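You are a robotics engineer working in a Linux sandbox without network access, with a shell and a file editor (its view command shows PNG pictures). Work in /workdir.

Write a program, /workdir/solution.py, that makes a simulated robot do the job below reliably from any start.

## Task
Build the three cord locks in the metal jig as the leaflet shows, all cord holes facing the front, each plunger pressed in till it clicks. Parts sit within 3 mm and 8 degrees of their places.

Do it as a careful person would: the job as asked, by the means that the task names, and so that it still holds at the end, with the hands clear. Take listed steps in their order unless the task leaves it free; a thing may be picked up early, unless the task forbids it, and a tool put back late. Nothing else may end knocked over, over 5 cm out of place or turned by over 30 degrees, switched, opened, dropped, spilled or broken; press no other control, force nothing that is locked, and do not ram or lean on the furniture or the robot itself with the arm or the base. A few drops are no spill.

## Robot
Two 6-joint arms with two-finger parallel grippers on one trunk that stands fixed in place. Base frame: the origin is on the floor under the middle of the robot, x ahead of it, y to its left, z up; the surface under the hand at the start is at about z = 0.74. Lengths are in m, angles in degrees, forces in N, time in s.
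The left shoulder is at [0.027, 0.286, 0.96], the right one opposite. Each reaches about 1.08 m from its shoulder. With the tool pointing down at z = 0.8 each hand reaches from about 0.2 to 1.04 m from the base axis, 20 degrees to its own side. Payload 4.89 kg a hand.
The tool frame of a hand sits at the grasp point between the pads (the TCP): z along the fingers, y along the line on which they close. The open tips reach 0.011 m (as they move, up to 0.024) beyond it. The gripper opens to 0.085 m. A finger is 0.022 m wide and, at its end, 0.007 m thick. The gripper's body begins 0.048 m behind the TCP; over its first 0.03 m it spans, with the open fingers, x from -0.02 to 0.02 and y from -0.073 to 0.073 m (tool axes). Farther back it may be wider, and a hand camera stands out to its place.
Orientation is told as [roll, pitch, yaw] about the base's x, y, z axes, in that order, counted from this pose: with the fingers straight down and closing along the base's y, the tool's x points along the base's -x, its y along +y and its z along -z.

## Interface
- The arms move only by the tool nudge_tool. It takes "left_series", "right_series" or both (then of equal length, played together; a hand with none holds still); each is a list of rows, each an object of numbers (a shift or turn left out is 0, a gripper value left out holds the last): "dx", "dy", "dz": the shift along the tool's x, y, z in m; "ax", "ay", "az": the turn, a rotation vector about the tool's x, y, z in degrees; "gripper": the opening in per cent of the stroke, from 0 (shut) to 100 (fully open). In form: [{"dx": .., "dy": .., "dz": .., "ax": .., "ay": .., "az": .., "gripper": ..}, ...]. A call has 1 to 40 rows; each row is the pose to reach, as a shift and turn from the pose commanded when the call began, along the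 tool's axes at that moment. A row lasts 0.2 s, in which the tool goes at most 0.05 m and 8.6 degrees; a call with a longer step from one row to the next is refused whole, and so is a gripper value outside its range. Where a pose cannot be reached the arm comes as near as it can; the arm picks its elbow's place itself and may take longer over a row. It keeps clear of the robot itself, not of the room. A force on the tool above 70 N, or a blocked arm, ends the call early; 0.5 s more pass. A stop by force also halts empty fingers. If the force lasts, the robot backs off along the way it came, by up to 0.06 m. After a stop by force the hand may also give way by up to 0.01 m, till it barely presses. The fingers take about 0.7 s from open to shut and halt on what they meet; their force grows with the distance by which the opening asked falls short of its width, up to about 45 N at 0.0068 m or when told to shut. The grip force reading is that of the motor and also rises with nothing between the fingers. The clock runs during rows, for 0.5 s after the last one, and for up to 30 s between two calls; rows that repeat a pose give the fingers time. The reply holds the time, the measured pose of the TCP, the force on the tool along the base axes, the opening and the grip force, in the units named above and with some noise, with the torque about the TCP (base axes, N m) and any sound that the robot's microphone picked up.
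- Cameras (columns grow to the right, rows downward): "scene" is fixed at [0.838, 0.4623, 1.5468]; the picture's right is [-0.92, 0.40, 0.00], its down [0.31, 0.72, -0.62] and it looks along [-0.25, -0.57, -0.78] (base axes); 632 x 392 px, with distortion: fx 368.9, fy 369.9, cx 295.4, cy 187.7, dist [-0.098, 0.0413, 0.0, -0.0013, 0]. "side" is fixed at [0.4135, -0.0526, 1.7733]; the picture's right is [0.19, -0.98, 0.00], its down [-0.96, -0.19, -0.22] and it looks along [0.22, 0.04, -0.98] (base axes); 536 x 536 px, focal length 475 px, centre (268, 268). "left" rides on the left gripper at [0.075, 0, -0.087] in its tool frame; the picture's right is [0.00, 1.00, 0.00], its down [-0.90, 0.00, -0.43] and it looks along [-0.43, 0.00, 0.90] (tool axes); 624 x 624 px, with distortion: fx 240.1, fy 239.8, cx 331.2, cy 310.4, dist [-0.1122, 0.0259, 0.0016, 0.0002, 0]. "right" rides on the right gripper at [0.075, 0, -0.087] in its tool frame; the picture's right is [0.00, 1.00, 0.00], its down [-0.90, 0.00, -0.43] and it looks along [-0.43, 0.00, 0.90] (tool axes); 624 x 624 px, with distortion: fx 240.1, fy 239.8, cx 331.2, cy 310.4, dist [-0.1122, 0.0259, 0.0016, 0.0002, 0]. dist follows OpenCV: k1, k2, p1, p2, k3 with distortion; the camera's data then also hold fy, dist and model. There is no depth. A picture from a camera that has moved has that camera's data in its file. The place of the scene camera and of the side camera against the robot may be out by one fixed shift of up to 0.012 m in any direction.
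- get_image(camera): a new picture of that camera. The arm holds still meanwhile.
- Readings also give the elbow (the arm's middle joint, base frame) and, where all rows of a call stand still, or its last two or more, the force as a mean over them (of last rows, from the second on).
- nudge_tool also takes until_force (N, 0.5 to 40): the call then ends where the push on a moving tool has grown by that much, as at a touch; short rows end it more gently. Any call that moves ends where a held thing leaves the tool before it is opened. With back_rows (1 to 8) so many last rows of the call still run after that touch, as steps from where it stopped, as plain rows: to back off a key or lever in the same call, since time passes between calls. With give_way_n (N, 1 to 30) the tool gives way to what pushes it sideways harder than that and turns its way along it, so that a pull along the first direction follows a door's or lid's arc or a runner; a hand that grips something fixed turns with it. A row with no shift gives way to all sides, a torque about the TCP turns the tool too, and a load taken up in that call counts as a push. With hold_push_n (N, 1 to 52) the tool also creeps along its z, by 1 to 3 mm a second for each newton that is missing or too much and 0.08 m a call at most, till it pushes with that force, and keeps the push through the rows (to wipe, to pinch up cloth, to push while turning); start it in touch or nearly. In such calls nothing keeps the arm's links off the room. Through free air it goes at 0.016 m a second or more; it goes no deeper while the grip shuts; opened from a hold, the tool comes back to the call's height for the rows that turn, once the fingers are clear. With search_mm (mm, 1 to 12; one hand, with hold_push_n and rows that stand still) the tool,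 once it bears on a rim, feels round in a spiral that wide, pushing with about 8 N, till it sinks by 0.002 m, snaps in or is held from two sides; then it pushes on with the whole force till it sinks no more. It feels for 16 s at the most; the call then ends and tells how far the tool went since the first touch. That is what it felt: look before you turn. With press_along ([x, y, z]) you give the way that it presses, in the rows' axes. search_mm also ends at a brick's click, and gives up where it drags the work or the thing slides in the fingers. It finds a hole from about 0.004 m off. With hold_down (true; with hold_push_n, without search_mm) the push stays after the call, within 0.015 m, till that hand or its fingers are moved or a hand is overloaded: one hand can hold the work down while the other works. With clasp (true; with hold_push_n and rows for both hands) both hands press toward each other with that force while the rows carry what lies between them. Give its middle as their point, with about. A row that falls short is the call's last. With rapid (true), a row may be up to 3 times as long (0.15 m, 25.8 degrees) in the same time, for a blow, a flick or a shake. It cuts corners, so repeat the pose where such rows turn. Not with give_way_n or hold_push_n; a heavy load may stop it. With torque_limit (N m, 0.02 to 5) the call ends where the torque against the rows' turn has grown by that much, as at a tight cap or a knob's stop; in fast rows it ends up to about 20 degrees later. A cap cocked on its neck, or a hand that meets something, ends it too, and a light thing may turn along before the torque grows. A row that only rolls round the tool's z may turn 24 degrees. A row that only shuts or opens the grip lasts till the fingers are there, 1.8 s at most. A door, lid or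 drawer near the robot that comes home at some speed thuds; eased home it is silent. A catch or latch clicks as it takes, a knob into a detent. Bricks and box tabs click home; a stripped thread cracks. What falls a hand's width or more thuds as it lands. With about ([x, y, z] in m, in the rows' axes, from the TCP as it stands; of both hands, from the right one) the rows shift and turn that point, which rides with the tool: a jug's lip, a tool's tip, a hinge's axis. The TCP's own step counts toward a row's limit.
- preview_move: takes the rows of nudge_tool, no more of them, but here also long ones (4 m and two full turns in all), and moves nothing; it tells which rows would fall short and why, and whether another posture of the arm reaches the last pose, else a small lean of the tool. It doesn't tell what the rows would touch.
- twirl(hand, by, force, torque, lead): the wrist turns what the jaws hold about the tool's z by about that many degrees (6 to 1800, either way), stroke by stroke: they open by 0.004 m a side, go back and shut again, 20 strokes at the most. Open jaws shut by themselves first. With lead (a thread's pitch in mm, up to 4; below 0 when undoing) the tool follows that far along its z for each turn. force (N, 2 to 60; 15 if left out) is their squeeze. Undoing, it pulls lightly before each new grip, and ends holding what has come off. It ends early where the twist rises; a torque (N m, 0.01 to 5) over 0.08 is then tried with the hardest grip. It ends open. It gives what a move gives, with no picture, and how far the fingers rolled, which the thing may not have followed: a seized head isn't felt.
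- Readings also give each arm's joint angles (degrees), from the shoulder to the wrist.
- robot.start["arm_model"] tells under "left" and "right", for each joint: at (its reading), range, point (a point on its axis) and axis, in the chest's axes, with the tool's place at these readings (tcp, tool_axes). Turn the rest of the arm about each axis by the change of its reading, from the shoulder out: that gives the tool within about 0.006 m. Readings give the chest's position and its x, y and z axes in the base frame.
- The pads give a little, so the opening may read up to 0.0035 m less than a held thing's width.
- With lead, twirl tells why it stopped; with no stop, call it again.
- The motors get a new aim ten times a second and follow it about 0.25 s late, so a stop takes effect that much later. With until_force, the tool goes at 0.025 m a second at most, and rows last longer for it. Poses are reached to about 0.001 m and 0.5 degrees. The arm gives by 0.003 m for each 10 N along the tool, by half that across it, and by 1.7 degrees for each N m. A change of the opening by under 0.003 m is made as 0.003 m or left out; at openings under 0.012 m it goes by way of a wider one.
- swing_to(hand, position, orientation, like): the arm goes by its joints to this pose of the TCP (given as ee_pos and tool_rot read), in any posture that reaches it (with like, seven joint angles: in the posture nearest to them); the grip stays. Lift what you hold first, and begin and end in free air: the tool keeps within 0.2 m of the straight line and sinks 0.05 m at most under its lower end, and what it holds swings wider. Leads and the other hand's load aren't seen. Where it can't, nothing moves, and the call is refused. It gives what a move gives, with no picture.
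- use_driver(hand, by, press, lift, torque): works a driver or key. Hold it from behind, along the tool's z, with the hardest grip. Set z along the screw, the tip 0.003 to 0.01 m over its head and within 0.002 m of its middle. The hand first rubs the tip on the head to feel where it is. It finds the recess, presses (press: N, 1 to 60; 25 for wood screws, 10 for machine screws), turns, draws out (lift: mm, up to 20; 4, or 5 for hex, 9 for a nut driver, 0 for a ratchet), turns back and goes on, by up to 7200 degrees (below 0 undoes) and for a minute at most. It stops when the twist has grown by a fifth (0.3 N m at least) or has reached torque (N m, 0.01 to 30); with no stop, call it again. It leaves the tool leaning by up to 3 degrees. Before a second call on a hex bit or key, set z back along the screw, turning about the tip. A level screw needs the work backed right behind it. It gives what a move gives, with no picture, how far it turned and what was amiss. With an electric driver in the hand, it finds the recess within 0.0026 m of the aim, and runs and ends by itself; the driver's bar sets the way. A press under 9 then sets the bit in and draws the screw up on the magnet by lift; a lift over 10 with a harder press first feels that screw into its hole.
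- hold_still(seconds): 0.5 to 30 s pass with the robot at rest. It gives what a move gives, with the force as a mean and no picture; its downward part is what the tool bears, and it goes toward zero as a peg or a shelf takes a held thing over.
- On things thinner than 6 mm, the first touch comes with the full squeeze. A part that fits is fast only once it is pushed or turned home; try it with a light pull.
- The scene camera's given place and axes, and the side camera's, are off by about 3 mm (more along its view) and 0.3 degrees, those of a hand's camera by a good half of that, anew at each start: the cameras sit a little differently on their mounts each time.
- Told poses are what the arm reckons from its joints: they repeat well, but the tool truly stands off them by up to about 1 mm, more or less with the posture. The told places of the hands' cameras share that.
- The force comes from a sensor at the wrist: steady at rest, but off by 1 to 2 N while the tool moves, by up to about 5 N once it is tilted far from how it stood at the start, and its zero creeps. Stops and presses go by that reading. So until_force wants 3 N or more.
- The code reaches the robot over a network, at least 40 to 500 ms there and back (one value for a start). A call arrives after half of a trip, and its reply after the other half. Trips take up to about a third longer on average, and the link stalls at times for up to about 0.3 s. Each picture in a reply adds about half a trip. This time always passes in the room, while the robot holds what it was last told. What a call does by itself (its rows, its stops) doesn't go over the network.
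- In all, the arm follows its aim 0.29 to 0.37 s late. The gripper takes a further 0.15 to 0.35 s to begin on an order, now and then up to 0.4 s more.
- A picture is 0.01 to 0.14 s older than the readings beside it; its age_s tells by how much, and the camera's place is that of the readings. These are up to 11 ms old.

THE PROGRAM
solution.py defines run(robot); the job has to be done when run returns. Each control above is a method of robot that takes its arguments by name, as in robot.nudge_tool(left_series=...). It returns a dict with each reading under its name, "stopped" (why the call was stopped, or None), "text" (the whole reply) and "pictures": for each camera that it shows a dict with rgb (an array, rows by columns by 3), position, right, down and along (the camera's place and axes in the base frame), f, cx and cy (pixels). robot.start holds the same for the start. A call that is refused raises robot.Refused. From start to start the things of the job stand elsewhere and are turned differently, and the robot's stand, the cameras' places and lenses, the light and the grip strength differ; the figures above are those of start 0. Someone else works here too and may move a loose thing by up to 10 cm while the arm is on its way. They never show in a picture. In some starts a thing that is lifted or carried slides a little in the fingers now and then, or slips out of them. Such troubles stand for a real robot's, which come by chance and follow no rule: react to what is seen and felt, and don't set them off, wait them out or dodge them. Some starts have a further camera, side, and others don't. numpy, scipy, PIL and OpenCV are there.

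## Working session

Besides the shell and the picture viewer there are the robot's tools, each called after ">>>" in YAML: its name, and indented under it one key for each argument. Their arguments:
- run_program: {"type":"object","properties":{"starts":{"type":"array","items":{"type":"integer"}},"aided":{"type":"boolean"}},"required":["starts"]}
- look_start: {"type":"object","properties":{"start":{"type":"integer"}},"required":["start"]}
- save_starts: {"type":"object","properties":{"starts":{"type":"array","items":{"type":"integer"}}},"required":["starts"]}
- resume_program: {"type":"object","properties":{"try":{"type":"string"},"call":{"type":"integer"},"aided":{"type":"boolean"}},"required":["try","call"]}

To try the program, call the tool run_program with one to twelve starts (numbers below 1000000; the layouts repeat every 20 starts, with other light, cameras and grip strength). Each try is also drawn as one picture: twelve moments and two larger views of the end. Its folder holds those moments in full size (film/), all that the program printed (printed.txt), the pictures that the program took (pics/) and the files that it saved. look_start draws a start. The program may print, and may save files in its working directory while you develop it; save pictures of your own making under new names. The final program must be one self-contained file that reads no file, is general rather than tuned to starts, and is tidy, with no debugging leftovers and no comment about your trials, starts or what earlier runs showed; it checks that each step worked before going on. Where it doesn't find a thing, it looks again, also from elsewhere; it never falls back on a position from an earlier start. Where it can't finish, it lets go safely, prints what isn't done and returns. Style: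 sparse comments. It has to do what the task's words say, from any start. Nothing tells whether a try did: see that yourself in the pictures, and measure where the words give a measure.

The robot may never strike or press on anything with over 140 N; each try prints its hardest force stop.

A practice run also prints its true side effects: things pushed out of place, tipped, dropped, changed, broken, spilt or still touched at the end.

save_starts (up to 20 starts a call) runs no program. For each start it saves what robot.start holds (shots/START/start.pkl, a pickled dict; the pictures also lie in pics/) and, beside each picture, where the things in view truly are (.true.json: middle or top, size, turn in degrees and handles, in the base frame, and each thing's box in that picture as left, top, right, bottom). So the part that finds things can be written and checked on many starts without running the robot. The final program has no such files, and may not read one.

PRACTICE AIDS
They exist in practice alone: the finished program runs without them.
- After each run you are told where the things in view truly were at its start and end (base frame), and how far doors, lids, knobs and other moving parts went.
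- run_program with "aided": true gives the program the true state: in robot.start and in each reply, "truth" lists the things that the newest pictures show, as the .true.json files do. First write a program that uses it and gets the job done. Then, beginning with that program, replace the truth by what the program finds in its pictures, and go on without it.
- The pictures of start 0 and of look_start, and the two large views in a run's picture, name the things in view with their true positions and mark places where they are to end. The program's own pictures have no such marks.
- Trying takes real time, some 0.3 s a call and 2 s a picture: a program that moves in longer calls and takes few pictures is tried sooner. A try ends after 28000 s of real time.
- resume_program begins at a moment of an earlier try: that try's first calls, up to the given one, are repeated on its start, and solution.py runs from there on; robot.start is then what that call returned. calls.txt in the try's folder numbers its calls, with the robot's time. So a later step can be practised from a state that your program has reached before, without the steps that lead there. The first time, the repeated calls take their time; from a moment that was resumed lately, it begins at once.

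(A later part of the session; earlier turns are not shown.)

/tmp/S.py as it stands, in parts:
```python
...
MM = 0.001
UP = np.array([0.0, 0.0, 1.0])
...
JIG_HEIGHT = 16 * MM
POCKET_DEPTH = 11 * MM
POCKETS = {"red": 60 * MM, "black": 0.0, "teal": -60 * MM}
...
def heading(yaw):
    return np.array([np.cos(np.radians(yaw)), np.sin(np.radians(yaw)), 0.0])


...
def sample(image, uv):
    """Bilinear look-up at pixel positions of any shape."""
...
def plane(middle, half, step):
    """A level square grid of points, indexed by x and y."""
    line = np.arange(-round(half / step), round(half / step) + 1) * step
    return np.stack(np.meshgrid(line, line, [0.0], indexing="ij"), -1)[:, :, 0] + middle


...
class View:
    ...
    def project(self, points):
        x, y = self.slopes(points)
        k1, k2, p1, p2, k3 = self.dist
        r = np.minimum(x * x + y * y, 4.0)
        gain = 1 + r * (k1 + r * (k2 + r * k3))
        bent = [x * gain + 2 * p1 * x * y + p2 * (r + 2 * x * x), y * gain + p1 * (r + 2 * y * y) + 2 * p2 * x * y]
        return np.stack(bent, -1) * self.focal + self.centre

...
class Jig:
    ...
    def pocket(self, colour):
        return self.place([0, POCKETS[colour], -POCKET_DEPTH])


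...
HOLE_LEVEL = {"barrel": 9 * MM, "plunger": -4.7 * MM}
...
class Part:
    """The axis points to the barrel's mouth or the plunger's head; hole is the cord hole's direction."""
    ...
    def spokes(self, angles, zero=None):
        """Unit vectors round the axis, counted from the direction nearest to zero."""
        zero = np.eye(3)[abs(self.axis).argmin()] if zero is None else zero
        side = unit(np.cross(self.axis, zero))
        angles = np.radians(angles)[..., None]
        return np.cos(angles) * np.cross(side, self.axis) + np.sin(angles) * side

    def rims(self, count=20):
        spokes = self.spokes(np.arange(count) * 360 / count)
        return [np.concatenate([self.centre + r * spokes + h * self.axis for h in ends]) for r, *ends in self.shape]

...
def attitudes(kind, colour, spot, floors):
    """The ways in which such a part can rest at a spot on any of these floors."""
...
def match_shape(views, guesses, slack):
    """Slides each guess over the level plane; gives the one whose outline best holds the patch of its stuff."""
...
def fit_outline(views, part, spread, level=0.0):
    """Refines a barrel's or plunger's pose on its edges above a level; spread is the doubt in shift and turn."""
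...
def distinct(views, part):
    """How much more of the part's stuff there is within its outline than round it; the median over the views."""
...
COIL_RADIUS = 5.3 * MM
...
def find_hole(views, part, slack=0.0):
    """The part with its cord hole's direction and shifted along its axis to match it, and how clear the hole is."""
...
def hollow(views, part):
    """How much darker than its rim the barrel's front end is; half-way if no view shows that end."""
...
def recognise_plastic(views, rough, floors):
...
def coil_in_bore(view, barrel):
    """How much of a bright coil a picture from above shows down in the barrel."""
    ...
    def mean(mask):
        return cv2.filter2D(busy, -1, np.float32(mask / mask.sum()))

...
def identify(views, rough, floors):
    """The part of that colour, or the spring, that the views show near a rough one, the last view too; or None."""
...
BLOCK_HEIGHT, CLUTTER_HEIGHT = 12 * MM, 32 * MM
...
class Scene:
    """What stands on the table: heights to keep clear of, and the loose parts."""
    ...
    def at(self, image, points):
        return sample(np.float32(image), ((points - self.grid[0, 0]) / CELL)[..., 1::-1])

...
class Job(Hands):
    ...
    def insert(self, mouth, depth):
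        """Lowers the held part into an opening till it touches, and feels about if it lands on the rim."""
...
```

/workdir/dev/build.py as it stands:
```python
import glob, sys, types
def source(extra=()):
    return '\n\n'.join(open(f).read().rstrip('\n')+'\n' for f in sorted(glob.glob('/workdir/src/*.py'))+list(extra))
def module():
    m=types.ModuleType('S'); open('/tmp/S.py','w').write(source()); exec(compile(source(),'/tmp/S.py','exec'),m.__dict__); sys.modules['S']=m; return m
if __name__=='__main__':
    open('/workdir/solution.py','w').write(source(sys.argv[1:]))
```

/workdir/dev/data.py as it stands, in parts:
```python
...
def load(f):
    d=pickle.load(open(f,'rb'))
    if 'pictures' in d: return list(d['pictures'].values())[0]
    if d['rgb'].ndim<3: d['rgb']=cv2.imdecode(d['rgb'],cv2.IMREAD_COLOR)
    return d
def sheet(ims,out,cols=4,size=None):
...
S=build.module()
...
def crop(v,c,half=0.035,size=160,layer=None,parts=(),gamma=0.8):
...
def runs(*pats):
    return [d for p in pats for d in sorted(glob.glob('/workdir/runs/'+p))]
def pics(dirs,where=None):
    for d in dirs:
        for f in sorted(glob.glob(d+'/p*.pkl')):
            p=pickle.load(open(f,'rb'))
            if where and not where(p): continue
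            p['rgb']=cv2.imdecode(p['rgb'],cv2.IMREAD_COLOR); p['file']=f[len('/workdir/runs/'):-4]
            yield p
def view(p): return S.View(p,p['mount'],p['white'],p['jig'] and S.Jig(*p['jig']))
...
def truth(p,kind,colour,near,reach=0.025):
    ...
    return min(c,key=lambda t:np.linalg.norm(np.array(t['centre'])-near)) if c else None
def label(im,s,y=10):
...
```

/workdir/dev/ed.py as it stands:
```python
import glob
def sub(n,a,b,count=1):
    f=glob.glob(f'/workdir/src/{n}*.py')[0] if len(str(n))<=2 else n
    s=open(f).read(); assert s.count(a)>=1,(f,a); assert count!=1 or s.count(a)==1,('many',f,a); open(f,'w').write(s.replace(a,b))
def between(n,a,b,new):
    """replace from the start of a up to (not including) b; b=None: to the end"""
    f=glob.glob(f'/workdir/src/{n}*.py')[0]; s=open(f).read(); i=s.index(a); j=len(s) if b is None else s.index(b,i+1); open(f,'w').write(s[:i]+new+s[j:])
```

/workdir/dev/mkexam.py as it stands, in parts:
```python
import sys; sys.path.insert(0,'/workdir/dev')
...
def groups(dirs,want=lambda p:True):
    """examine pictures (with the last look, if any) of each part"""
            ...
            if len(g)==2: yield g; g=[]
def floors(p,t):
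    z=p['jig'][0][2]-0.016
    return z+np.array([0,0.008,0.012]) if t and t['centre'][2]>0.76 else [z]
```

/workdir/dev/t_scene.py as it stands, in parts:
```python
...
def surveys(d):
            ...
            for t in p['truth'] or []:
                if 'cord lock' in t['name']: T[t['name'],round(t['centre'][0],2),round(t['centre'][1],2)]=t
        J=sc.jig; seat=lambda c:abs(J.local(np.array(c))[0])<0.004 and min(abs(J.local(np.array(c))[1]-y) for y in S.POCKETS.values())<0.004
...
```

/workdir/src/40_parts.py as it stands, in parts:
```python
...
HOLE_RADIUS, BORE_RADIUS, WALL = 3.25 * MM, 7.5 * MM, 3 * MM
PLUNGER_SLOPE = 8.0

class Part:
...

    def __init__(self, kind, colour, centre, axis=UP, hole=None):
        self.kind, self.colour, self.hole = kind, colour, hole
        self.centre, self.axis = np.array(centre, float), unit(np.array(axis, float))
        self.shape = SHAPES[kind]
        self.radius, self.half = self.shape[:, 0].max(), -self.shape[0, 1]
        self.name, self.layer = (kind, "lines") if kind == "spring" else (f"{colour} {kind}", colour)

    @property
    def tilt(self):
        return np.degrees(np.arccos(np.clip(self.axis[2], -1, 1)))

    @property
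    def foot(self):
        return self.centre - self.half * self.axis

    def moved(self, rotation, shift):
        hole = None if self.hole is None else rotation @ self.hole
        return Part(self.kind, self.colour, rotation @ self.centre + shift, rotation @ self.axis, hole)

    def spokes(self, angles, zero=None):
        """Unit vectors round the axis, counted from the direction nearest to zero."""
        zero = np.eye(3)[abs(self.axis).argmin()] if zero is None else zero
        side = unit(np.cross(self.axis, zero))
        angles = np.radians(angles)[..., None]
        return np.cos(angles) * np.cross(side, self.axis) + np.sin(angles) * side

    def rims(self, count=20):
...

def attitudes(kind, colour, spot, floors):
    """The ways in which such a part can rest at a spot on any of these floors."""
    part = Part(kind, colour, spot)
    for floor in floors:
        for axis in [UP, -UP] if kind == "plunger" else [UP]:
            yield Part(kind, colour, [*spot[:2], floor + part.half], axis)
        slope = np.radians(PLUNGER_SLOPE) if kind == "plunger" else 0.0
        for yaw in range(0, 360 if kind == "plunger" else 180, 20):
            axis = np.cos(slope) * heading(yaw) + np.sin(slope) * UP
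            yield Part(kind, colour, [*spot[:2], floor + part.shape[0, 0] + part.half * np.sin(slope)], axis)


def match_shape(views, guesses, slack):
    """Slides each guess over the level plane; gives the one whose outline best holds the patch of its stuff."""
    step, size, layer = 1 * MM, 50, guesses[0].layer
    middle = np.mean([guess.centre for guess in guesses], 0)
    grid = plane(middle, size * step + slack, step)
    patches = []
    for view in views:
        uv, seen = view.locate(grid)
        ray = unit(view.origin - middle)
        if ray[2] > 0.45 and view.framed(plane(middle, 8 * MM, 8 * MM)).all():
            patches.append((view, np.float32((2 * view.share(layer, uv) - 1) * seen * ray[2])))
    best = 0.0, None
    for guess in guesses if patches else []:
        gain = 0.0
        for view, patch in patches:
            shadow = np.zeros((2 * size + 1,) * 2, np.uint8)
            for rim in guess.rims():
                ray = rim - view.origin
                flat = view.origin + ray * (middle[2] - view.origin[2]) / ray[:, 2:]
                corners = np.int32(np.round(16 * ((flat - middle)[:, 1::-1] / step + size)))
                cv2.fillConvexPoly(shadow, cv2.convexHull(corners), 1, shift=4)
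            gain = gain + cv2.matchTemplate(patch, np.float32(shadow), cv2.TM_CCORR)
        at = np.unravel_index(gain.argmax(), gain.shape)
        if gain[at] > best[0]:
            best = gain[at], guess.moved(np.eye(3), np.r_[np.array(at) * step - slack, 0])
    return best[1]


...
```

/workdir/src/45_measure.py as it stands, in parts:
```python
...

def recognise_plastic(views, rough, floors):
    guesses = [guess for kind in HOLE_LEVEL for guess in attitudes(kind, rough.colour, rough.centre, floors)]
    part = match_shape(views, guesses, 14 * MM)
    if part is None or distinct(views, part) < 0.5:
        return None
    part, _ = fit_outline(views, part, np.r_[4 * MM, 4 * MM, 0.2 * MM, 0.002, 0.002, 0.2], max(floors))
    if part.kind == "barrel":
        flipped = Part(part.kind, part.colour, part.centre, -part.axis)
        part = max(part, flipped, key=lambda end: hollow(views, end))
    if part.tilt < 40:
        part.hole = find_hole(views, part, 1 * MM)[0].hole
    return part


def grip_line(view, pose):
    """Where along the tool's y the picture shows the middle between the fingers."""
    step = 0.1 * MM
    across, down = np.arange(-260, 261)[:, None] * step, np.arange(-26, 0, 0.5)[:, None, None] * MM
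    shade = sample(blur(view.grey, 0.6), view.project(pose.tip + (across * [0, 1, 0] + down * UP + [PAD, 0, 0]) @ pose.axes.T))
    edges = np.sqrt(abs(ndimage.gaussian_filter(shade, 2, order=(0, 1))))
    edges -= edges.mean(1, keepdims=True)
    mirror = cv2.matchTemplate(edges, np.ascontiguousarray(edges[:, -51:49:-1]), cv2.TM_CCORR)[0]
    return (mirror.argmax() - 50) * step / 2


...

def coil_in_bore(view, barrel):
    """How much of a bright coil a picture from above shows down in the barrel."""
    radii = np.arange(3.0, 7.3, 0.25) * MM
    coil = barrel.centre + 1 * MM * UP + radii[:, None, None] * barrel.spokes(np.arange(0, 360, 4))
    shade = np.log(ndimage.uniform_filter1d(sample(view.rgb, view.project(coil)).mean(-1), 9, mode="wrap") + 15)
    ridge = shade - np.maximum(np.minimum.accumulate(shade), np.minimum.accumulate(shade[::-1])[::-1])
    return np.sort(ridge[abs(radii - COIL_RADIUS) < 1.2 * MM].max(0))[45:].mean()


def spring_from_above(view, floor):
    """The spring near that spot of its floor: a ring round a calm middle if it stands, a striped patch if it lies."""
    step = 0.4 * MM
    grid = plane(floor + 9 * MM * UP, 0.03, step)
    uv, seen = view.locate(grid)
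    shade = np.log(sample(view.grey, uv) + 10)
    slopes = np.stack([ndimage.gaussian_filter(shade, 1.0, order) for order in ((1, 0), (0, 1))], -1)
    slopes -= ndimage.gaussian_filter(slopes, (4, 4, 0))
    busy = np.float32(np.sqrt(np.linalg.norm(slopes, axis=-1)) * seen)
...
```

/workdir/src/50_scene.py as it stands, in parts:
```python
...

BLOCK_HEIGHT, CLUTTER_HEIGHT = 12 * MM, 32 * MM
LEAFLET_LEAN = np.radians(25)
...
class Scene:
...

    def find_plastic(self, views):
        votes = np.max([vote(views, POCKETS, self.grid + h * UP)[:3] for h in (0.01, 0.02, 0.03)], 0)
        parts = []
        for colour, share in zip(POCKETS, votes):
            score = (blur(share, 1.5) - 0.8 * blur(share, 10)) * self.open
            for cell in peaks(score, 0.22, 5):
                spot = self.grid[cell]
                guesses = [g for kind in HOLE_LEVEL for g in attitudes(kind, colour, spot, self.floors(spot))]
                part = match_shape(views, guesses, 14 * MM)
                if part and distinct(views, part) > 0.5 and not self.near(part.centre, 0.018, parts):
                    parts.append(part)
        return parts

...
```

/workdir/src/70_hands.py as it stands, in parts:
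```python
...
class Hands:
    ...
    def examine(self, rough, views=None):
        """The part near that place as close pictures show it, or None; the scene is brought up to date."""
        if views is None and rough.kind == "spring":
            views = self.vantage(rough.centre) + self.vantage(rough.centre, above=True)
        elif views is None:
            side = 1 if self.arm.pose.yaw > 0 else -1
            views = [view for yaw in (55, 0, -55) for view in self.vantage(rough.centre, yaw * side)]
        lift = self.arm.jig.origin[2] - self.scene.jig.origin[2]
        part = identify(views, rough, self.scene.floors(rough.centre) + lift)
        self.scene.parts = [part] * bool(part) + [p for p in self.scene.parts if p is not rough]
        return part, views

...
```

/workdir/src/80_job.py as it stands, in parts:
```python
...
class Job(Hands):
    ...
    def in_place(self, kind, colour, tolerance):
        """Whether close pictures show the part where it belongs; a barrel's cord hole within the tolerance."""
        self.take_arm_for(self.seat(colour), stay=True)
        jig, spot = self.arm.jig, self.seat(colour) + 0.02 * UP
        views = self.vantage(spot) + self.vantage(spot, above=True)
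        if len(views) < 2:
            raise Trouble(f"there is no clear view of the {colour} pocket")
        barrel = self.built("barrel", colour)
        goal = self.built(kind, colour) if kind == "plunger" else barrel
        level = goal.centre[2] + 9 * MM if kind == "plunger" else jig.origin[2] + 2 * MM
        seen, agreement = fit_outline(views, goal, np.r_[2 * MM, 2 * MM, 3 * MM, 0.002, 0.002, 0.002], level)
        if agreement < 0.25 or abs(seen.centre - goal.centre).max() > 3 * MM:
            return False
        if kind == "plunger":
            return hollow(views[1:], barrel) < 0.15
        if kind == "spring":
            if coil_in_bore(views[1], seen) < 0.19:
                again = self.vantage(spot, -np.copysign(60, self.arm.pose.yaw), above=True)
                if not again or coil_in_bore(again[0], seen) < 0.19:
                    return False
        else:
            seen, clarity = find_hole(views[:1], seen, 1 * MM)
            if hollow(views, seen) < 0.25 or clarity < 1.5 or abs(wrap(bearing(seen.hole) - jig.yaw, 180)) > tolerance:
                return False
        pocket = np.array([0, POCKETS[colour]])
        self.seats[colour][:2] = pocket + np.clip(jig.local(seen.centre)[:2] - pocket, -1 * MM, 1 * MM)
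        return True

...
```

View /workdir/v/show.png

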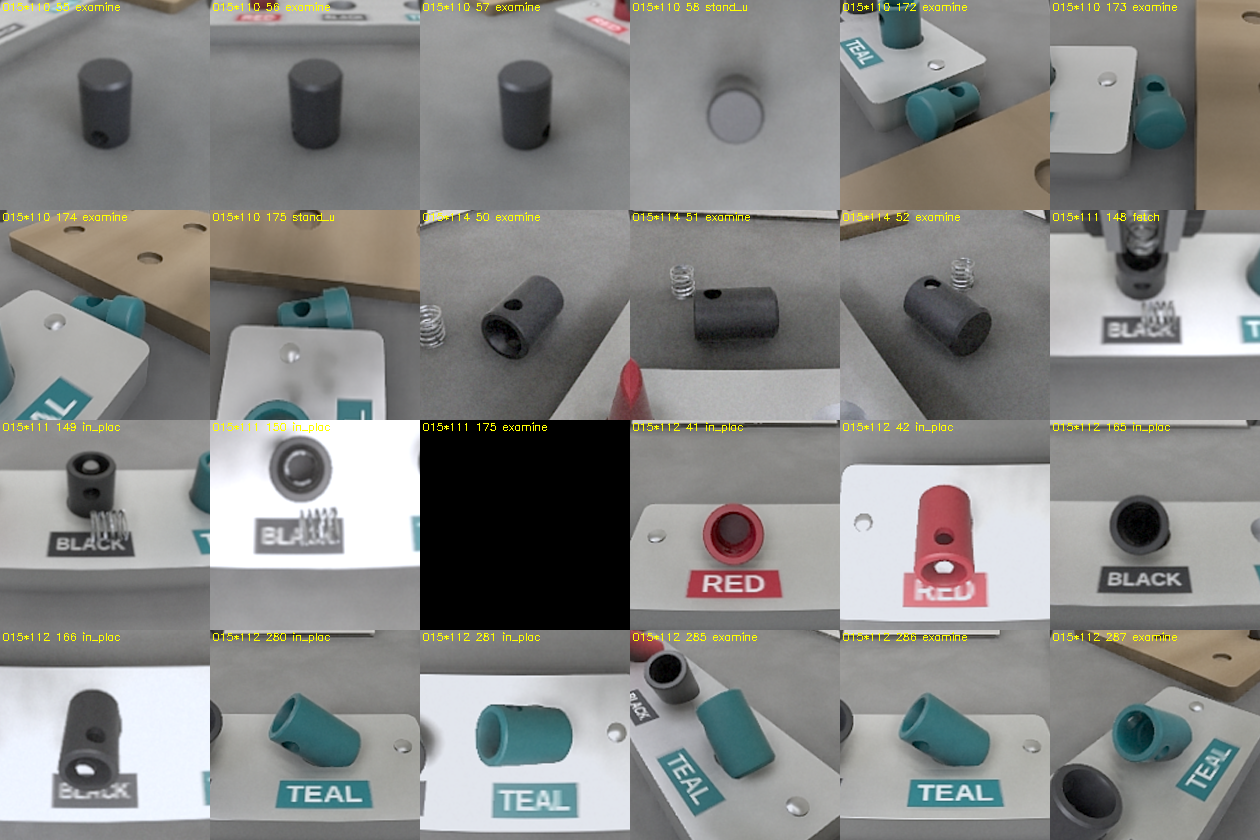

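```bash
cd /workdir && cat > dev/t_x.py <<'E'
import sys; sys.path.insert(0,'/workdir/dev')
from data import *
ims=[]
for d,ns in (('015_start114',(50,51,52)),('015_start110',(56,57,58))):
    ps=[load(f'runs/{d}/p{k:03d}.pkl') for k in ns]
    vs=[view(p) for p in ps]; k,c,cen,ax=ps[0]['rough']; rough=S.Part(k,c,cen,ax)
    fl=vs[0].jig.origin[2]-0.016+np.array([0])
    g=[g for kind in S.HOLE_LEVEL for g in S.attitudes(kind,c,cen,fl)]
    m=S.match_shape(vs,g,0.014); print(cen,m and (m.name,m.centre*1e3,m.tilt,[round(float(S.distinct([v],m)),2) for v in vs]))
    for v in vs: ims+= [crop(v,cen,0.05,200,parts=[m] if m else []),crop(v,cen,0.05,200,layer='black')]
for p in pics(runs('015*111'),lambda p:'in_place' in p['where'] and abs(p['lean'])<25 and p['step']==('spring','teal')):
    v=view(p); b=S.Part('barrel','teal',v.jig.pocket('teal')+0.0165*S.UP)
    seen,ag=S.fit_outline([v],b,np.r_[.002,.002,.001,.002,.002,.002],v.jig.origin[2]+0.002)
    x=S.coil_in_bore(v,seen); print(p['file'],round(p['yaw']),round(p['lean']),p['side'],round(float(x),2))
    ims.append(label(crop(v,b.centre,0.02,200),'%s %.2f'%(p['file'][-3:],x)))
sheet(ims[:12]+ims[-6:],'v/tx.png',6)
E
python dev/t_x.py; grep -n "grasp<\|IDENT" runs/015_start110/log.txt | tail -22 | cut -c1-140 | tr -s ' '
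```

```text
[0.7  0.15 0.75] ('black barrel', array([703.99, 149.88, 750.65]), np.float64(90.0), [0.61, 0.43, 0.45])
[0.48 0.09 0.76] ('black barrel', array([476.09,  88.28, 755.73]), np.float64(0.0), [0.97, 0.97, 0.4])
015_start111/p171 0 0 right 0.08
015_start111/p172 -60 0 right 0.0
015_start111/p194 0 0 right 0.08
015_start111/p195 -60 0 right 0.0
015_start111/p216 0 0 right 0.06
015_start111/p217 -60 0 right 0.01
015_start111/p237 0 0 right 0.09
015_start111/p238 -60 0 right 0.01
015_start111/p254 0 0 left 0.01
015_start111/p255 60 0 left 0.0
015_start111/p275 0 0 right 0.07
015_start111/p276 60 0 right 0.33
331: 896.5 p150 r feel_down<grasp<pick<fetch rows12 held=None tip [ 529.4 -146.7 765.9] yaw -7.8 lean -0.3 err [-0.2 -0.2 -0.4] w 35.2 F [0
332: 898.5 p150 r grip<grasp<pick<fetch rows3 held=None tip [ 529.4 -146.8 766. ] yaw -7.8 lean -0.3 err [-0. -0. 0.1] w 19.6 F [0.8 0.6
346:IDENT p156 teal plunger -> ('teal plunger', array([ 589.4, -151.9, 761.5]), 0, 173)
348:IDENT p157 teal plunger -> ('teal plunger', array([ 589.4, -151.9, 761.5]), 0, 173)
350: 943.6 p157 r grip<grasp<pick<fetch rows3 held=None tip [ 589.7 -151.8 796.7] yaw -6.8 lean -0.1 err [ 0.1 -0. -0. ] w 35.5 F [ 0.3 0
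351: 946.9 p157 r feel_down<grasp<pick<fetch rows12 held=None tip [ 589.3 -152.1 766.4] yaw -7.2 lean -0.0 err [-0.1 -0.2 -0.1] w 35.5 F [0
352: 949.0 p157 r grip<grasp<pick<fetch rows3 held=None tip [ 589.3 -152.1 766.5] yaw -7.2 lean -0.0 err [0. 0. 0.1] w 19.6 F [0.2 0. 0.
377:IDENT p174 teal plunger -> ('teal plunger', array([587.5, -44.9, 748.8]), 82, False)
379:IDENT p175 teal plunger -> ('teal plunger', array([587.6, -43.7, 748.8]), 82, False)
381:1032.4 p175 l grip<grasp<pick<stand_up rows3 held=None tip [589. -46.6 772.2] yaw -80.9 lean 0.2 err [-0.1 0. 0. ] w 38.0 F [-0.5 -0
382:1035.0 p175 l feel_down<grasp<pick<stand_up rows11 held=None tip [588.1 -45.8 754.7] yaw -80.9 lean 0.1 err [ 0.1 0.3 12.3] w 38.0 F [-
403:IDENT p192 teal plunger -> ('teal plunger', array([588.6, -45.4, 748.2]), 82, False)
405:IDENT p193 teal plunger -> ('teal plunger', array([588.6, -45.2, 748.3]), 82, False)
407:1115.3 p193 r grip<grasp<pick<stand_up rows3 held=None tip [589. -47.6 771.8] yaw -83.2 lean -0.2 err [ 0.3 -0.5 -0.5] w 38.4 F [ 0.2 
408:1117.8 p193 r feel_down<grasp<pick<stand_up rows11 held=None tip [589.7 -47.4 754.1] yaw -83.2 lean -0.3 err [ 0.8 0.3 12.2] w 38.4 F [
429:IDENT p210 teal plunger -> ('teal plunger', array([587.4, -44.9, 748.9]), 82, False)
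450:IDENT p227 teal plunger -> ('teal plunger', array([588.7, -45.4, 748.3]), 82, False)
471:IDENT p244 teal plunger -> ('teal plunger', array([587.3, -44.5, 748.7]), 82, False)
473:IDENT p245 teal plunger -> ('teal plunger', array([587.6, -43.7, 748.7]), 82, False)
475:1335.0 p245 l grip<grasp<pick<stand_up rows3 held=None tip [586.4 -39. 772.5] yaw -80.3 lean 0.1 err [-0.1 -0. -0.1] w 46.0 F [-0.8 -0
476:1337.7 p245 l feel_down<grasp<pick<stand_up rows12 held=None tip [586.4 -39. 753.4] yaw -80.2 lean -0.0 err [-0.3 -0.2 11.1] w 46.0 F [
497:IDENT p262 teal plunger -> ('teal plunger', array([588.7, -45.2, 748.3]), 82, False)
```

View /workdir/v/tx.png

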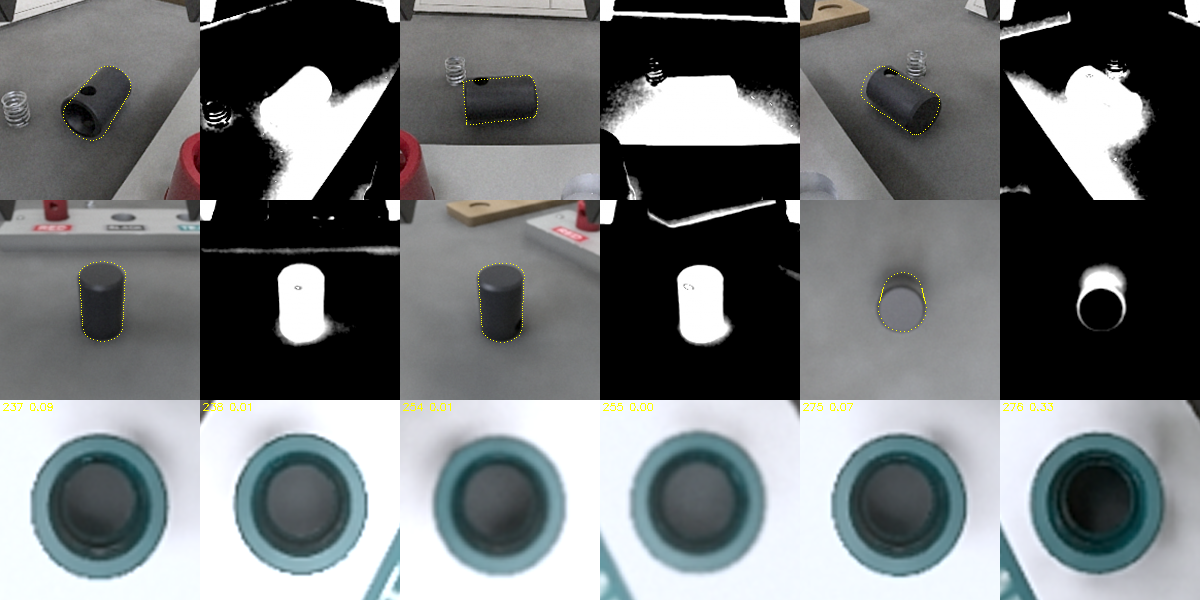

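```bash
cd /workdir && cat > dev/t_coil.py <<'E'
import sys,os; sys.path.insert(0,'/workdir/dev')
from data import *
from multiprocessing import Pool
radii=np.arange(3.0,10.1,0.25)*1e-3
def one(d):
    out=[]; placed=set()
    for p in pics([d],lambda p:'in_place' in p['where'] and abs(p['lean'])<25 and p['truth']):
        v=view(p); jig=v.jig
        colour=min(S.POCKETS,key=lambda c:np.linalg.norm((jig.pocket(c)-v.origin)[:2]))
        b=S.Part('barrel',colour,jig.pocket(colour)+0.0165*S.UP)
        t=truth(p,'barrel',colour,b.centre,0.002)
        if not t or t['tilt']>3 or truth(p,'plunger',None,b.centre,0.03): continue
        seen,ag=S.fit_outline([v],b,np.r_[.002,.002,.0005,.002,.002,.002],jig.origin[2]+0.002)
        there=truth(p,'spring',None,b.centre,0.008) is not None
        coil=seen.centre+0.001*S.UP+radii[:,None,None]*seen.spokes(np.arange(0,360,4))
        out.append((there,colour,p['file'],S.sample(v.rgb,v.project(coil)),crop(v,b.centre+0.008*S.UP,0.013,90),round(p['yaw'])))
    return out
if __name__=='__main__':
    R=sum(Pool(3).map(one,runs(*sys.argv[1:])),[]); pickle.dump(R,open('dev/coil.pkl','wb')); print(len(R),sum(r[0] for r in R))
E
python dev/t_coil.py '011*' '012*' '014*' '015*'; cat > dev/t_coil2.py <<'E'
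import sys; sys.path.insert(0,'/workdir/dev')
from data import *
from scipy import ndimage
from t_coil import radii
R=pickle.load(open('dev/coil.pkl','rb'))
def sc(rgb,c=15,ch=lambda x:x.mean(-1),first=45,w=9):
    use=radii<0.0073
    shade=np.log(ndimage.uniform_filter1d(ch(rgb[use]),w,mode='wrap')+c)
    ridge=shade-np.maximum(np.minimum.accumulate(shade),np.minimum.accumulate(shade[::-1])[::-1])
    return np.sort(ridge[abs(radii[use]-S.COIL_RADIUS)<0.0012].max(0))[first:].mean()
if __name__=='__main__':
  for name,kw in [('now',{}),('c40',dict(c=40)),('c100',dict(c=100)),('c400',dict(c=400)),('min c40',dict(c=40,ch=lambda x:x.min(-1))),('min c100',dict(c=100,ch=lambda x:x.min(-1))),('c100 f65',dict(c=100,first=65)),('c100 f20',dict(c=100,first=20))]:
    s=np.array([sc(r[3],**kw) for r in R]); t=np.array([r[0] for r in R])
    print(name,'empty top',np.sort(s[~t])[-5:].round(3).tolist(),'spring low',np.sort(s[t])[:5].round(3).tolist(),'ratio %.2f'%(s[t].min()/s[~t].max()))
E
python dev/t_coil2.py | sed 's/\(0\.[0-9]\{3\}\)[0-9]*/\1/g'
```

```text
203 93
now empty top [0.119, 0.126, 0.130, 0.166, 0.330] spring low [0.307, 0.312, 0.386, 0.389, 0.442] ratio 0.93
c40 empty top [0.079, 0.086, 0.086, 0.112, 0.193] spring low [0.226, 0.228, 0.300, 0.300, 0.344] ratio 1.17
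c100 empty top [0.043, 0.048, 0.050, 0.063, 0.097] spring low [0.138, 0.140, 0.194, 0.197, 0.212] ratio 1.43
c400 empty top [0.014, 0.014, 0.016, 0.019, 0.028] spring low [0.046, 0.048, 0.071, 0.071, 0.074] ratio 1.68
min c40 empty top [0.082, 0.086, 0.089, 0.096, 0.233] spring low [0.219, 0.254, 0.321, 0.342, 0.356] ratio 0.94
min c100 empty top [0.043, 0.043, 0.046, 0.052, 0.108] spring low [0.136, 0.150, 0.209, 0.212, 0.216] ratio 1.26
c100 f65 empty top [0.063, 0.064, 0.065, 0.086, 0.115] spring low [0.195, 0.197, 0.237, 0.291, 0.308] ratio 1.70
c100 f20 empty top [0.030, 0.032, 0.037, 0.041, 0.079] spring low [0.101, 0.104, 0.136, 0.150, 0.150] ratio 1.27
```

```bash
cd /workdir && cat > dev/t_coil3.py <<'E'
import sys; sys.path.insert(0,'/workdir/dev')
from t_coil2 import *
t=np.array([r[0] for r in R])
def lin(rgb,first=65,w=9,both=False):
    use=radii<0.0073
    shade=ndimage.uniform_filter1d(rgb[use].mean(-1),w,mode='wrap')
    ridge=shade-np.maximum(np.minimum.accumulate(shade),np.minimum.accumulate(shade[::-1])[::-1])
    return np.sort(ridge[abs(radii[use]-S.COIL_RADIUS)<0.0012].max(0))[first:].mean()
for kw in [dict(first=f,w=w) for f in (45,65,78) for w in (3,9)]:
    s=np.array([lin(r[3],**kw) for r in R],float); print(kw,np.sort(s[~t])[-5:].round(1),np.sort(s[t])[:6].round(1),'ratio %.2f'%(s[t].min()/s[~t].max()))
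s=np.array([lin(r[3]) for r in R]); o=np.argsort(s)
pick=[i for i in o[::-1] if not t[i]][:8]+[i for i in o if t[i]][:8]
sheet([label(cv2.resize(R[i][4],(150,150),interpolation=cv2.INTER_CUBIC),'%d %.0f y%d'%(t[i],s[i],R[i][5])) for i in pick],'v/coil.png',8)
E
python dev/t_coil3.py
```

```text
{'first': 45, 'w': 3} [ 6.7  6.8  7.6  9.2 12.3] [25.  25.1 33.8 37.  37.  37.7] ratio 2.04
{'first': 45, 'w': 9} [ 6.1  6.5  7.   8.6 11.8] [21.4 22.6 32.6 33.6 35.  35.7] ratio 1.82
{'first': 65, 'w': 3} [ 9.3  9.4  9.9 13.2 14.8] [37.  37.  47.7 51.8 53.4 53.8] ratio 2.49
{'first': 65, 'w': 9} [ 8.4  8.8  9.1 11.8 14.1] [31.2 32.7 41.3 49.5 49.9 50.5] ratio 2.22
{'first': 78, 'w': 3} [11.7 11.8 12.6 15.6 18. ] [50.2 52.3 59.9 61.  61.3 67.9] ratio 2.79
{'first': 78, 'w': 9} [ 9.7 11.  11.5 13.4 16.8] [41.6 43.3 53.2 54.8 58.4 61.8] ratio 2.47
```

View /workdir/v/coil.png

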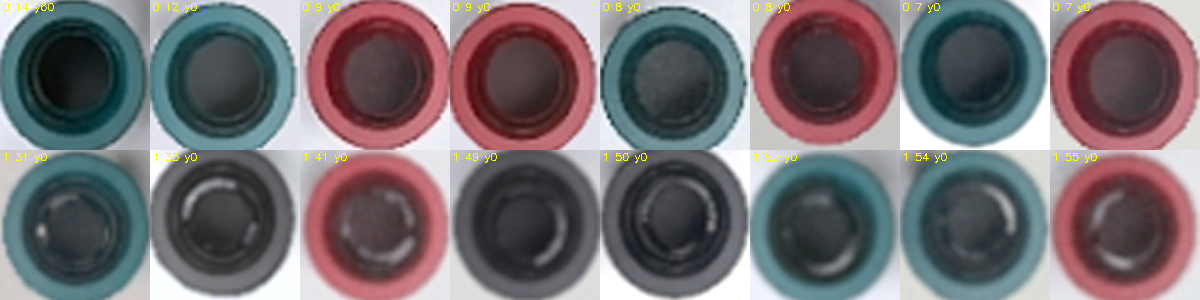

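```bash
cd /workdir && cp -r src dev/src_before_lean && cat dev/t_ident.py && python - <<'E'
import sys; sys.path.insert(0,'dev')
from ed import *
# spring check
between(45,'def coil_in_bore','def spring_from_above','''def coil_in_bore(view, barrel):
    """Whether a picture from above shows the bright arcs of a coil down in the barrel."""
    radii = np.arange(3.0, 7.3, 0.25) * MM
    coil = barrel.centre + 1 * MM * UP + radii[:, None, None] * barrel.spokes(np.arange(0, 360, 4))
    shade = ndimage.uniform_filter1d(sample(view.rgb, view.project(coil)).mean(-1), 3, mode="wrap")
    ridge = shade - np.maximum(np.minimum.accumulate(shade), np.minimum.accumulate(shade[::-1])[::-1])
    return np.sort(ridge[abs(radii - COIL_RADIUS) < 1.2 * MM].max(0))[-12:].mean() > 30


''')
sub(80,'''            if coil_in_bore(views[1], seen) < 0.19:''','''            if not coil_in_bore(views[1], seen):''')
sub(80,'''if not again or coil_in_bore(again[0], seen) < 0.19:''','''if not (again and coil_in_bore(again[0], seen)):''')
sub(20,'< 1200','< 3500')
# attitudes
sub(40,'PLUNGER_SLOPE = 8.0','''LYING_TILT = {"barrel": 90, "plunger": 82, "spring": 90}
LEANING_TILTS = {"barrel": [25, 55], "plunger": [25, 55, 110, 145]}''')
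sub(40,'''    def moved(self, rotation, shift):''','''    @property
    def lowest(self):
        return min(rim[:, 2].min() for rim in self.rims())

    @property
    def standing(self):
        return self.tilt < 8

    def on_floor(self, level):
        return self.moved(np.eye(3), (level - self.lowest) * UP)

    def moved(self, rotation, shift):''')
between(40,'def attitudes','def match_shape','''def attitudes(colour, spot, floors):
    """The ways in which a barrel or a plunger can rest at a spot on any of these floors, or lean at a step."""
    for kind, leaning in LEANING_TILTS.items():
        for tilt in [0, LYING_TILT[kind], 180][:2 + (kind == "plunger")] + leaning * (len(floors) > 1):
            for yaw in np.arange(0, 360 if tilt % 90 else 180, 20) if tilt % 180 else [0]:
                part = Part(kind, colour, spot, np.sin(np.radians(tilt)) * heading(yaw) + np.cos(np.radians(tilt)) * UP)
                yield from map(part.on_floor, floors)


''')
E
grep -n "attitudes\|PLUNGER_SLOPE" src/*.py
```

```text
import sys,time; sys.path.insert(0,'/workdir/dev')
from mkexam import *
R={}
for g in groups(runs(*sys.argv[1:])):
    kind,col,c,ax=g[0]['rough']; t=truth(g[-1],kind,col,c)
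    vs=[view(p) for p in g]; fl=floors(g[0],t)
    f=S.identify(vs,S.Part(kind,col,c,ax),fl)
    if not t or not f:
        if t or f: print(g[0]['file'],len(g),kind,col,t and t['tilt'],f and f.name)
        continue
    e=0 if f.hole is None else S.wrap(S.bearing(f.hole)-t['yaw']-90,180)
    last=S.match_shape(vs[-1:],[f],6*MM)
    r=np.r_[(f.centre-t['centre'])*1e3,e,abs(f.tilt-t['tilt']),S.distinct(vs,f),S.distinct(vs[-1:],f),np.linalg.norm(last.centre-f.centre)*1e3]
    R.setdefault((kind,t['tilt']>10),[]).append(r)
    if f.kind!=kind or np.abs(r[:3]).max()>2 or abs(e)>6 or r[4]>10: print(g[0]['file'],f.name,r)
for k,r in sorted(R.items()): r=np.array(r); print(k,len(r),'mean',r.mean(0),'std',r.std(0)[:4],'min',r.min(0)[5:7],'max',r.max(0)[7].round(1))
src/40_parts.py:82:def attitudes(colour, spot, floors):
src/45_measure.py:66:    guesses = [guess for kind in HOLE_LEVEL for guess in attitudes(kind, rough.colour, rough.centre, floors)]
src/50_scene.py:89:                guesses = [g for kind in HOLE_LEVEL for g in attitudes(kind, colour, spot, self.floors(spot))]
```

```bash
cd /workdir && python - <<'E'
import sys; sys.path.insert(0,'dev')
from ed import *
sub(40,'''            for yaw in np.arange(0, 360 if tilt % 90 else 180, 20) if tilt % 180 else [0]:
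''','''            for yaw in range(0, 360 if tilt % 90 else 180, 30 if tilt in leaning else 20) if tilt % 180 else [0]:
''')
sub(40,'''        gain = 0.0
        for view, patch in patches:
            shadow = np.zeros((2 * size + 1,) * 2, np.uint8)
            for rim in guess.rims():
''','''        gain, rims = 0.0, guess.rims()
        for view, patch in patches:
            shadow = np.zeros((2 * size + 1,) * 2, np.uint8)
            for rim in rims:
''')
between(45,'def recognise_plastic','def grip_line','''def recognise_plastic(views, rough, floors):
    guess = match_shape(views, list(attitudes(rough.colour, rough.centre, floors)), 14 * MM)
    if guess is None:
        return None
    level = max(floors) if guess.standing else 0.0
    part, agreement = fit_outline(views, guess, np.r_[4 * MM, 4 * MM, 0.2 * MM, 0.002, 0.002, 0.2], level)
    if len(floors) > 1:
        free, better = fit_outline(views, guess, np.r_[[4 * MM] * 3, [0.3] * 3], level)
        if min(abs(free.tilt - tilt) for tilt in (0, LYING_TILT[free.kind], 180)) > 8:
            part, agreement = free, better
    if distinct(views, part) + agreement < 0.9:
        return None
    if part.kind == "barrel":
        flipped = Part(part.kind, part.colour, part.centre, -part.axis)
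        part = max(part, flipped, key=lambda end: hollow(views, end))
    if part.standing:
        part.hole = find_hole(views, part, 1 * MM)[0].hole
    return part


''')
sub(50,'''                guesses = [g for kind in HOLE_LEVEL for g in attitudes(kind, colour, spot, self.floors(spot))]
                part = match_shape(views, guesses, 14 * MM)
''','''                part = match_shape(views, list(attitudes(colour, spot, self.floors(spot))), 14 * MM)
''')
between(50,'    def floors','    def find_plastic','''    def floors(self, spot, sunk=True):
        """The levels on which a part near this spot may rest; if sunk, also those in recesses and pockets."""
        near = self.at(self.floor - self.table, plane(spot, 0.02, 0.005))
        levels = [0.0] * int(near.min() < 1 * MM)
        if near.max() > 14 * MM:
            at_pocket = any(np.linalg.norm((spot - self.jig.pocket(colour))[:2]) < 0.022 for colour in POCKETS)
            levels += [JIG_HEIGHT] + [JIG_HEIGHT - POCKET_DEPTH] * (sunk and at_pocket)
        elif near.max() > 1 * MM:
            levels += [BLOCK_HEIGHT] + [BLOCK_HEIGHT - RECESS_DEPTH] * sunk
        return self.table + np.array(levels)

''')
sub(50,'BLOCK_HEIGHT, CLUTTER_HEIGHT = 12 * MM, 32 * MM','BLOCK_HEIGHT, RECESS_DEPTH, CLUTTER_HEIGHT = 12 * MM, 4 * MM, 32 * MM')
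sub(70,'self.scene.floors(rough.centre) + lift','self.scene.floors(rough.centre, rough.kind != "spring") + lift')
E
cat > dev/t_rec.py <<'E'
import sys,time; sys.path.insert(0,'/workdir/dev')
from mkexam import *
from multiprocessing import Pool
from t_scene import surveys
cv2.setNumThreads(1)
def one(d):
    out=[]; g0=next(surveys(d)); vs=[view(p) for p in g0]
    keep=S.Scene.find_plastic; S.Scene.find_plastic=lambda s,v:[]; sc=S.Scene(vs,vs[-1].jig); del vs; seen=set()
    for g in groups([d],lambda p:p['rough'][0]!='spring'):
        k,c,cen,ax=g[0]['rough']; key=(c,tuple(np.round(cen,2)))
        if key in seen: continue
        seen.add(key)
        t=truth(g[-1],'',c,cen); vs=[view(p) for p in g]
        fl=sc.floors(cen)+vs[0].jig.origin[2]-sc.jig.origin[2]
        if ONLY and len(fl)==1 and c!='black': continue
        t0=time.time(); f=S.identify(vs,S.Part(k,c,cen,ax),fl); t0=time.time()-t0
        name=t and t['name'].replace('cord lock ','')
        ok=(not t and not f) or (t and f and f.name==name and abs(f.centre-t['centre']).max()<0.002 and abs(f.tilt-t['tilt'])<8)
        if f: ag=S.fit_outline(vs,f,np.full(6,1e-4),max(fl) if f.standing else 0)[1]; sco=S.distinct(vs,f)+ag
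        else: sco=9
        out.append((bool(ok),g[0]['file'],len(g),len(fl),name,t and (t['centre'],t['tilt']),f and (f.name,np.round(f.centre,4).tolist(),round(f.tilt)),round(float(sco),2),round(t0,1)))
    return out
ONLY=True
if __name__=='__main__':
    R=sum(Pool(3).map(one,runs(*sys.argv[1:]),1),[])
    for r in R:
        if not r[0]: print(*r[1:])
    print(len(R),'lowest scores',sorted(r[-2] for r in R if r[0])[:8],'time',np.percentile([r[-1] for r in R],[50,90,100]))
E
export OMP_NUM_THREADS=1 OPENBLAS_NUM_THREADS=1; nproc; time python dev/t_rec.py '014*' '015*'
```

```text
1
014_start109/p122 4 2 teal plunger ([0.558, -0.235, 0.763], 0) ('teal plunger', [0.559, -0.2339, 0.7609], 0) 1.88 2.1
015_start110/p055 4 1 black barrel ([0.476, 0.089, 0.756], 180) None 9.0 0.7
015_start114/p050 3 1 black barrel ([0.705, 0.149, 0.75], 90) None 9.0 0.6
71 lowest scores [1.33, 1.39, 1.44, 1.55, 1.59, 1.63, 1.63, 1.65] time [1.7 2.3 2.6]
real	1m2.771s
user	1m58.154s
sys	0m1.469s
```

```bash
cd /workdir && export OMP_NUM_THREADS=1 OPENBLAS_NUM_THREADS=1; cat > dev/t_x.py <<'E'
import sys; sys.path.insert(0,'/workdir/dev')
from data import *
ims=[]
for d,ns in (('015_start114',(50,51,52)),('015_start110',(55,56,57,58))):
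    ps=[load(f'runs/{d}/p{k:03d}.pkl') for k in ns]
    vs=[view(p) for p in ps]; k,c,cen,ax=ps[0]['rough']; rough=S.Part(k,c,cen,ax)
    fl=vs[0].jig.origin[2]-0.016+np.array([0])
    m=S.recognise_plastic(vs,rough,fl); print(m.name,m.centre*1e3,S.distinct(vs,m))
    for v in vs:
        l=S.match_shape([v],[m],0.006); f,ag=S.fit_outline([v],m,np.r_[.004,.004,.0002,.002,.002,.002])
        print('  ',l and (l.centre-m.centre)*1e3,(f.centre-m.centre)*1e3,round(ag,2),round(float(S.distinct([v],m)),2))
    v=vs[-1]; ims+= [crop(v,cen,0.03,200,parts=[m] if m else []),crop(v,cen,0.03,200,layer='black')]
sheet(ims,'v/tx.png',4)
E
python dev/t_x.py
```

```text
black barrel [705.28 149.34 750.58] 0.5021619
   [-2.  3.  0.] [-0.09 -0.28 -0.3 ] 0.92 0.62
   [-6.  0.  0.] [0.28 0.07 0.09] 0.81 0.41
   [-2. -3.  0.] [ 0.36  0.15 -0.24] 0.91 0.5
black barrel [475.91  88.82 755.1 ] 0.9663399
   [0. 0. 0.] [ 0.39 -0.46 -0.07] 1.0 0.98
   [-1.  0.  0.] [ 0.33  0.04 -0.05] 1.0 0.97
   [-1. -2.  0.] [-0.08 -0.22 -0.15] 1.0 0.96
   None [-0.22  0.08  0.18] 0.85 0.38
```

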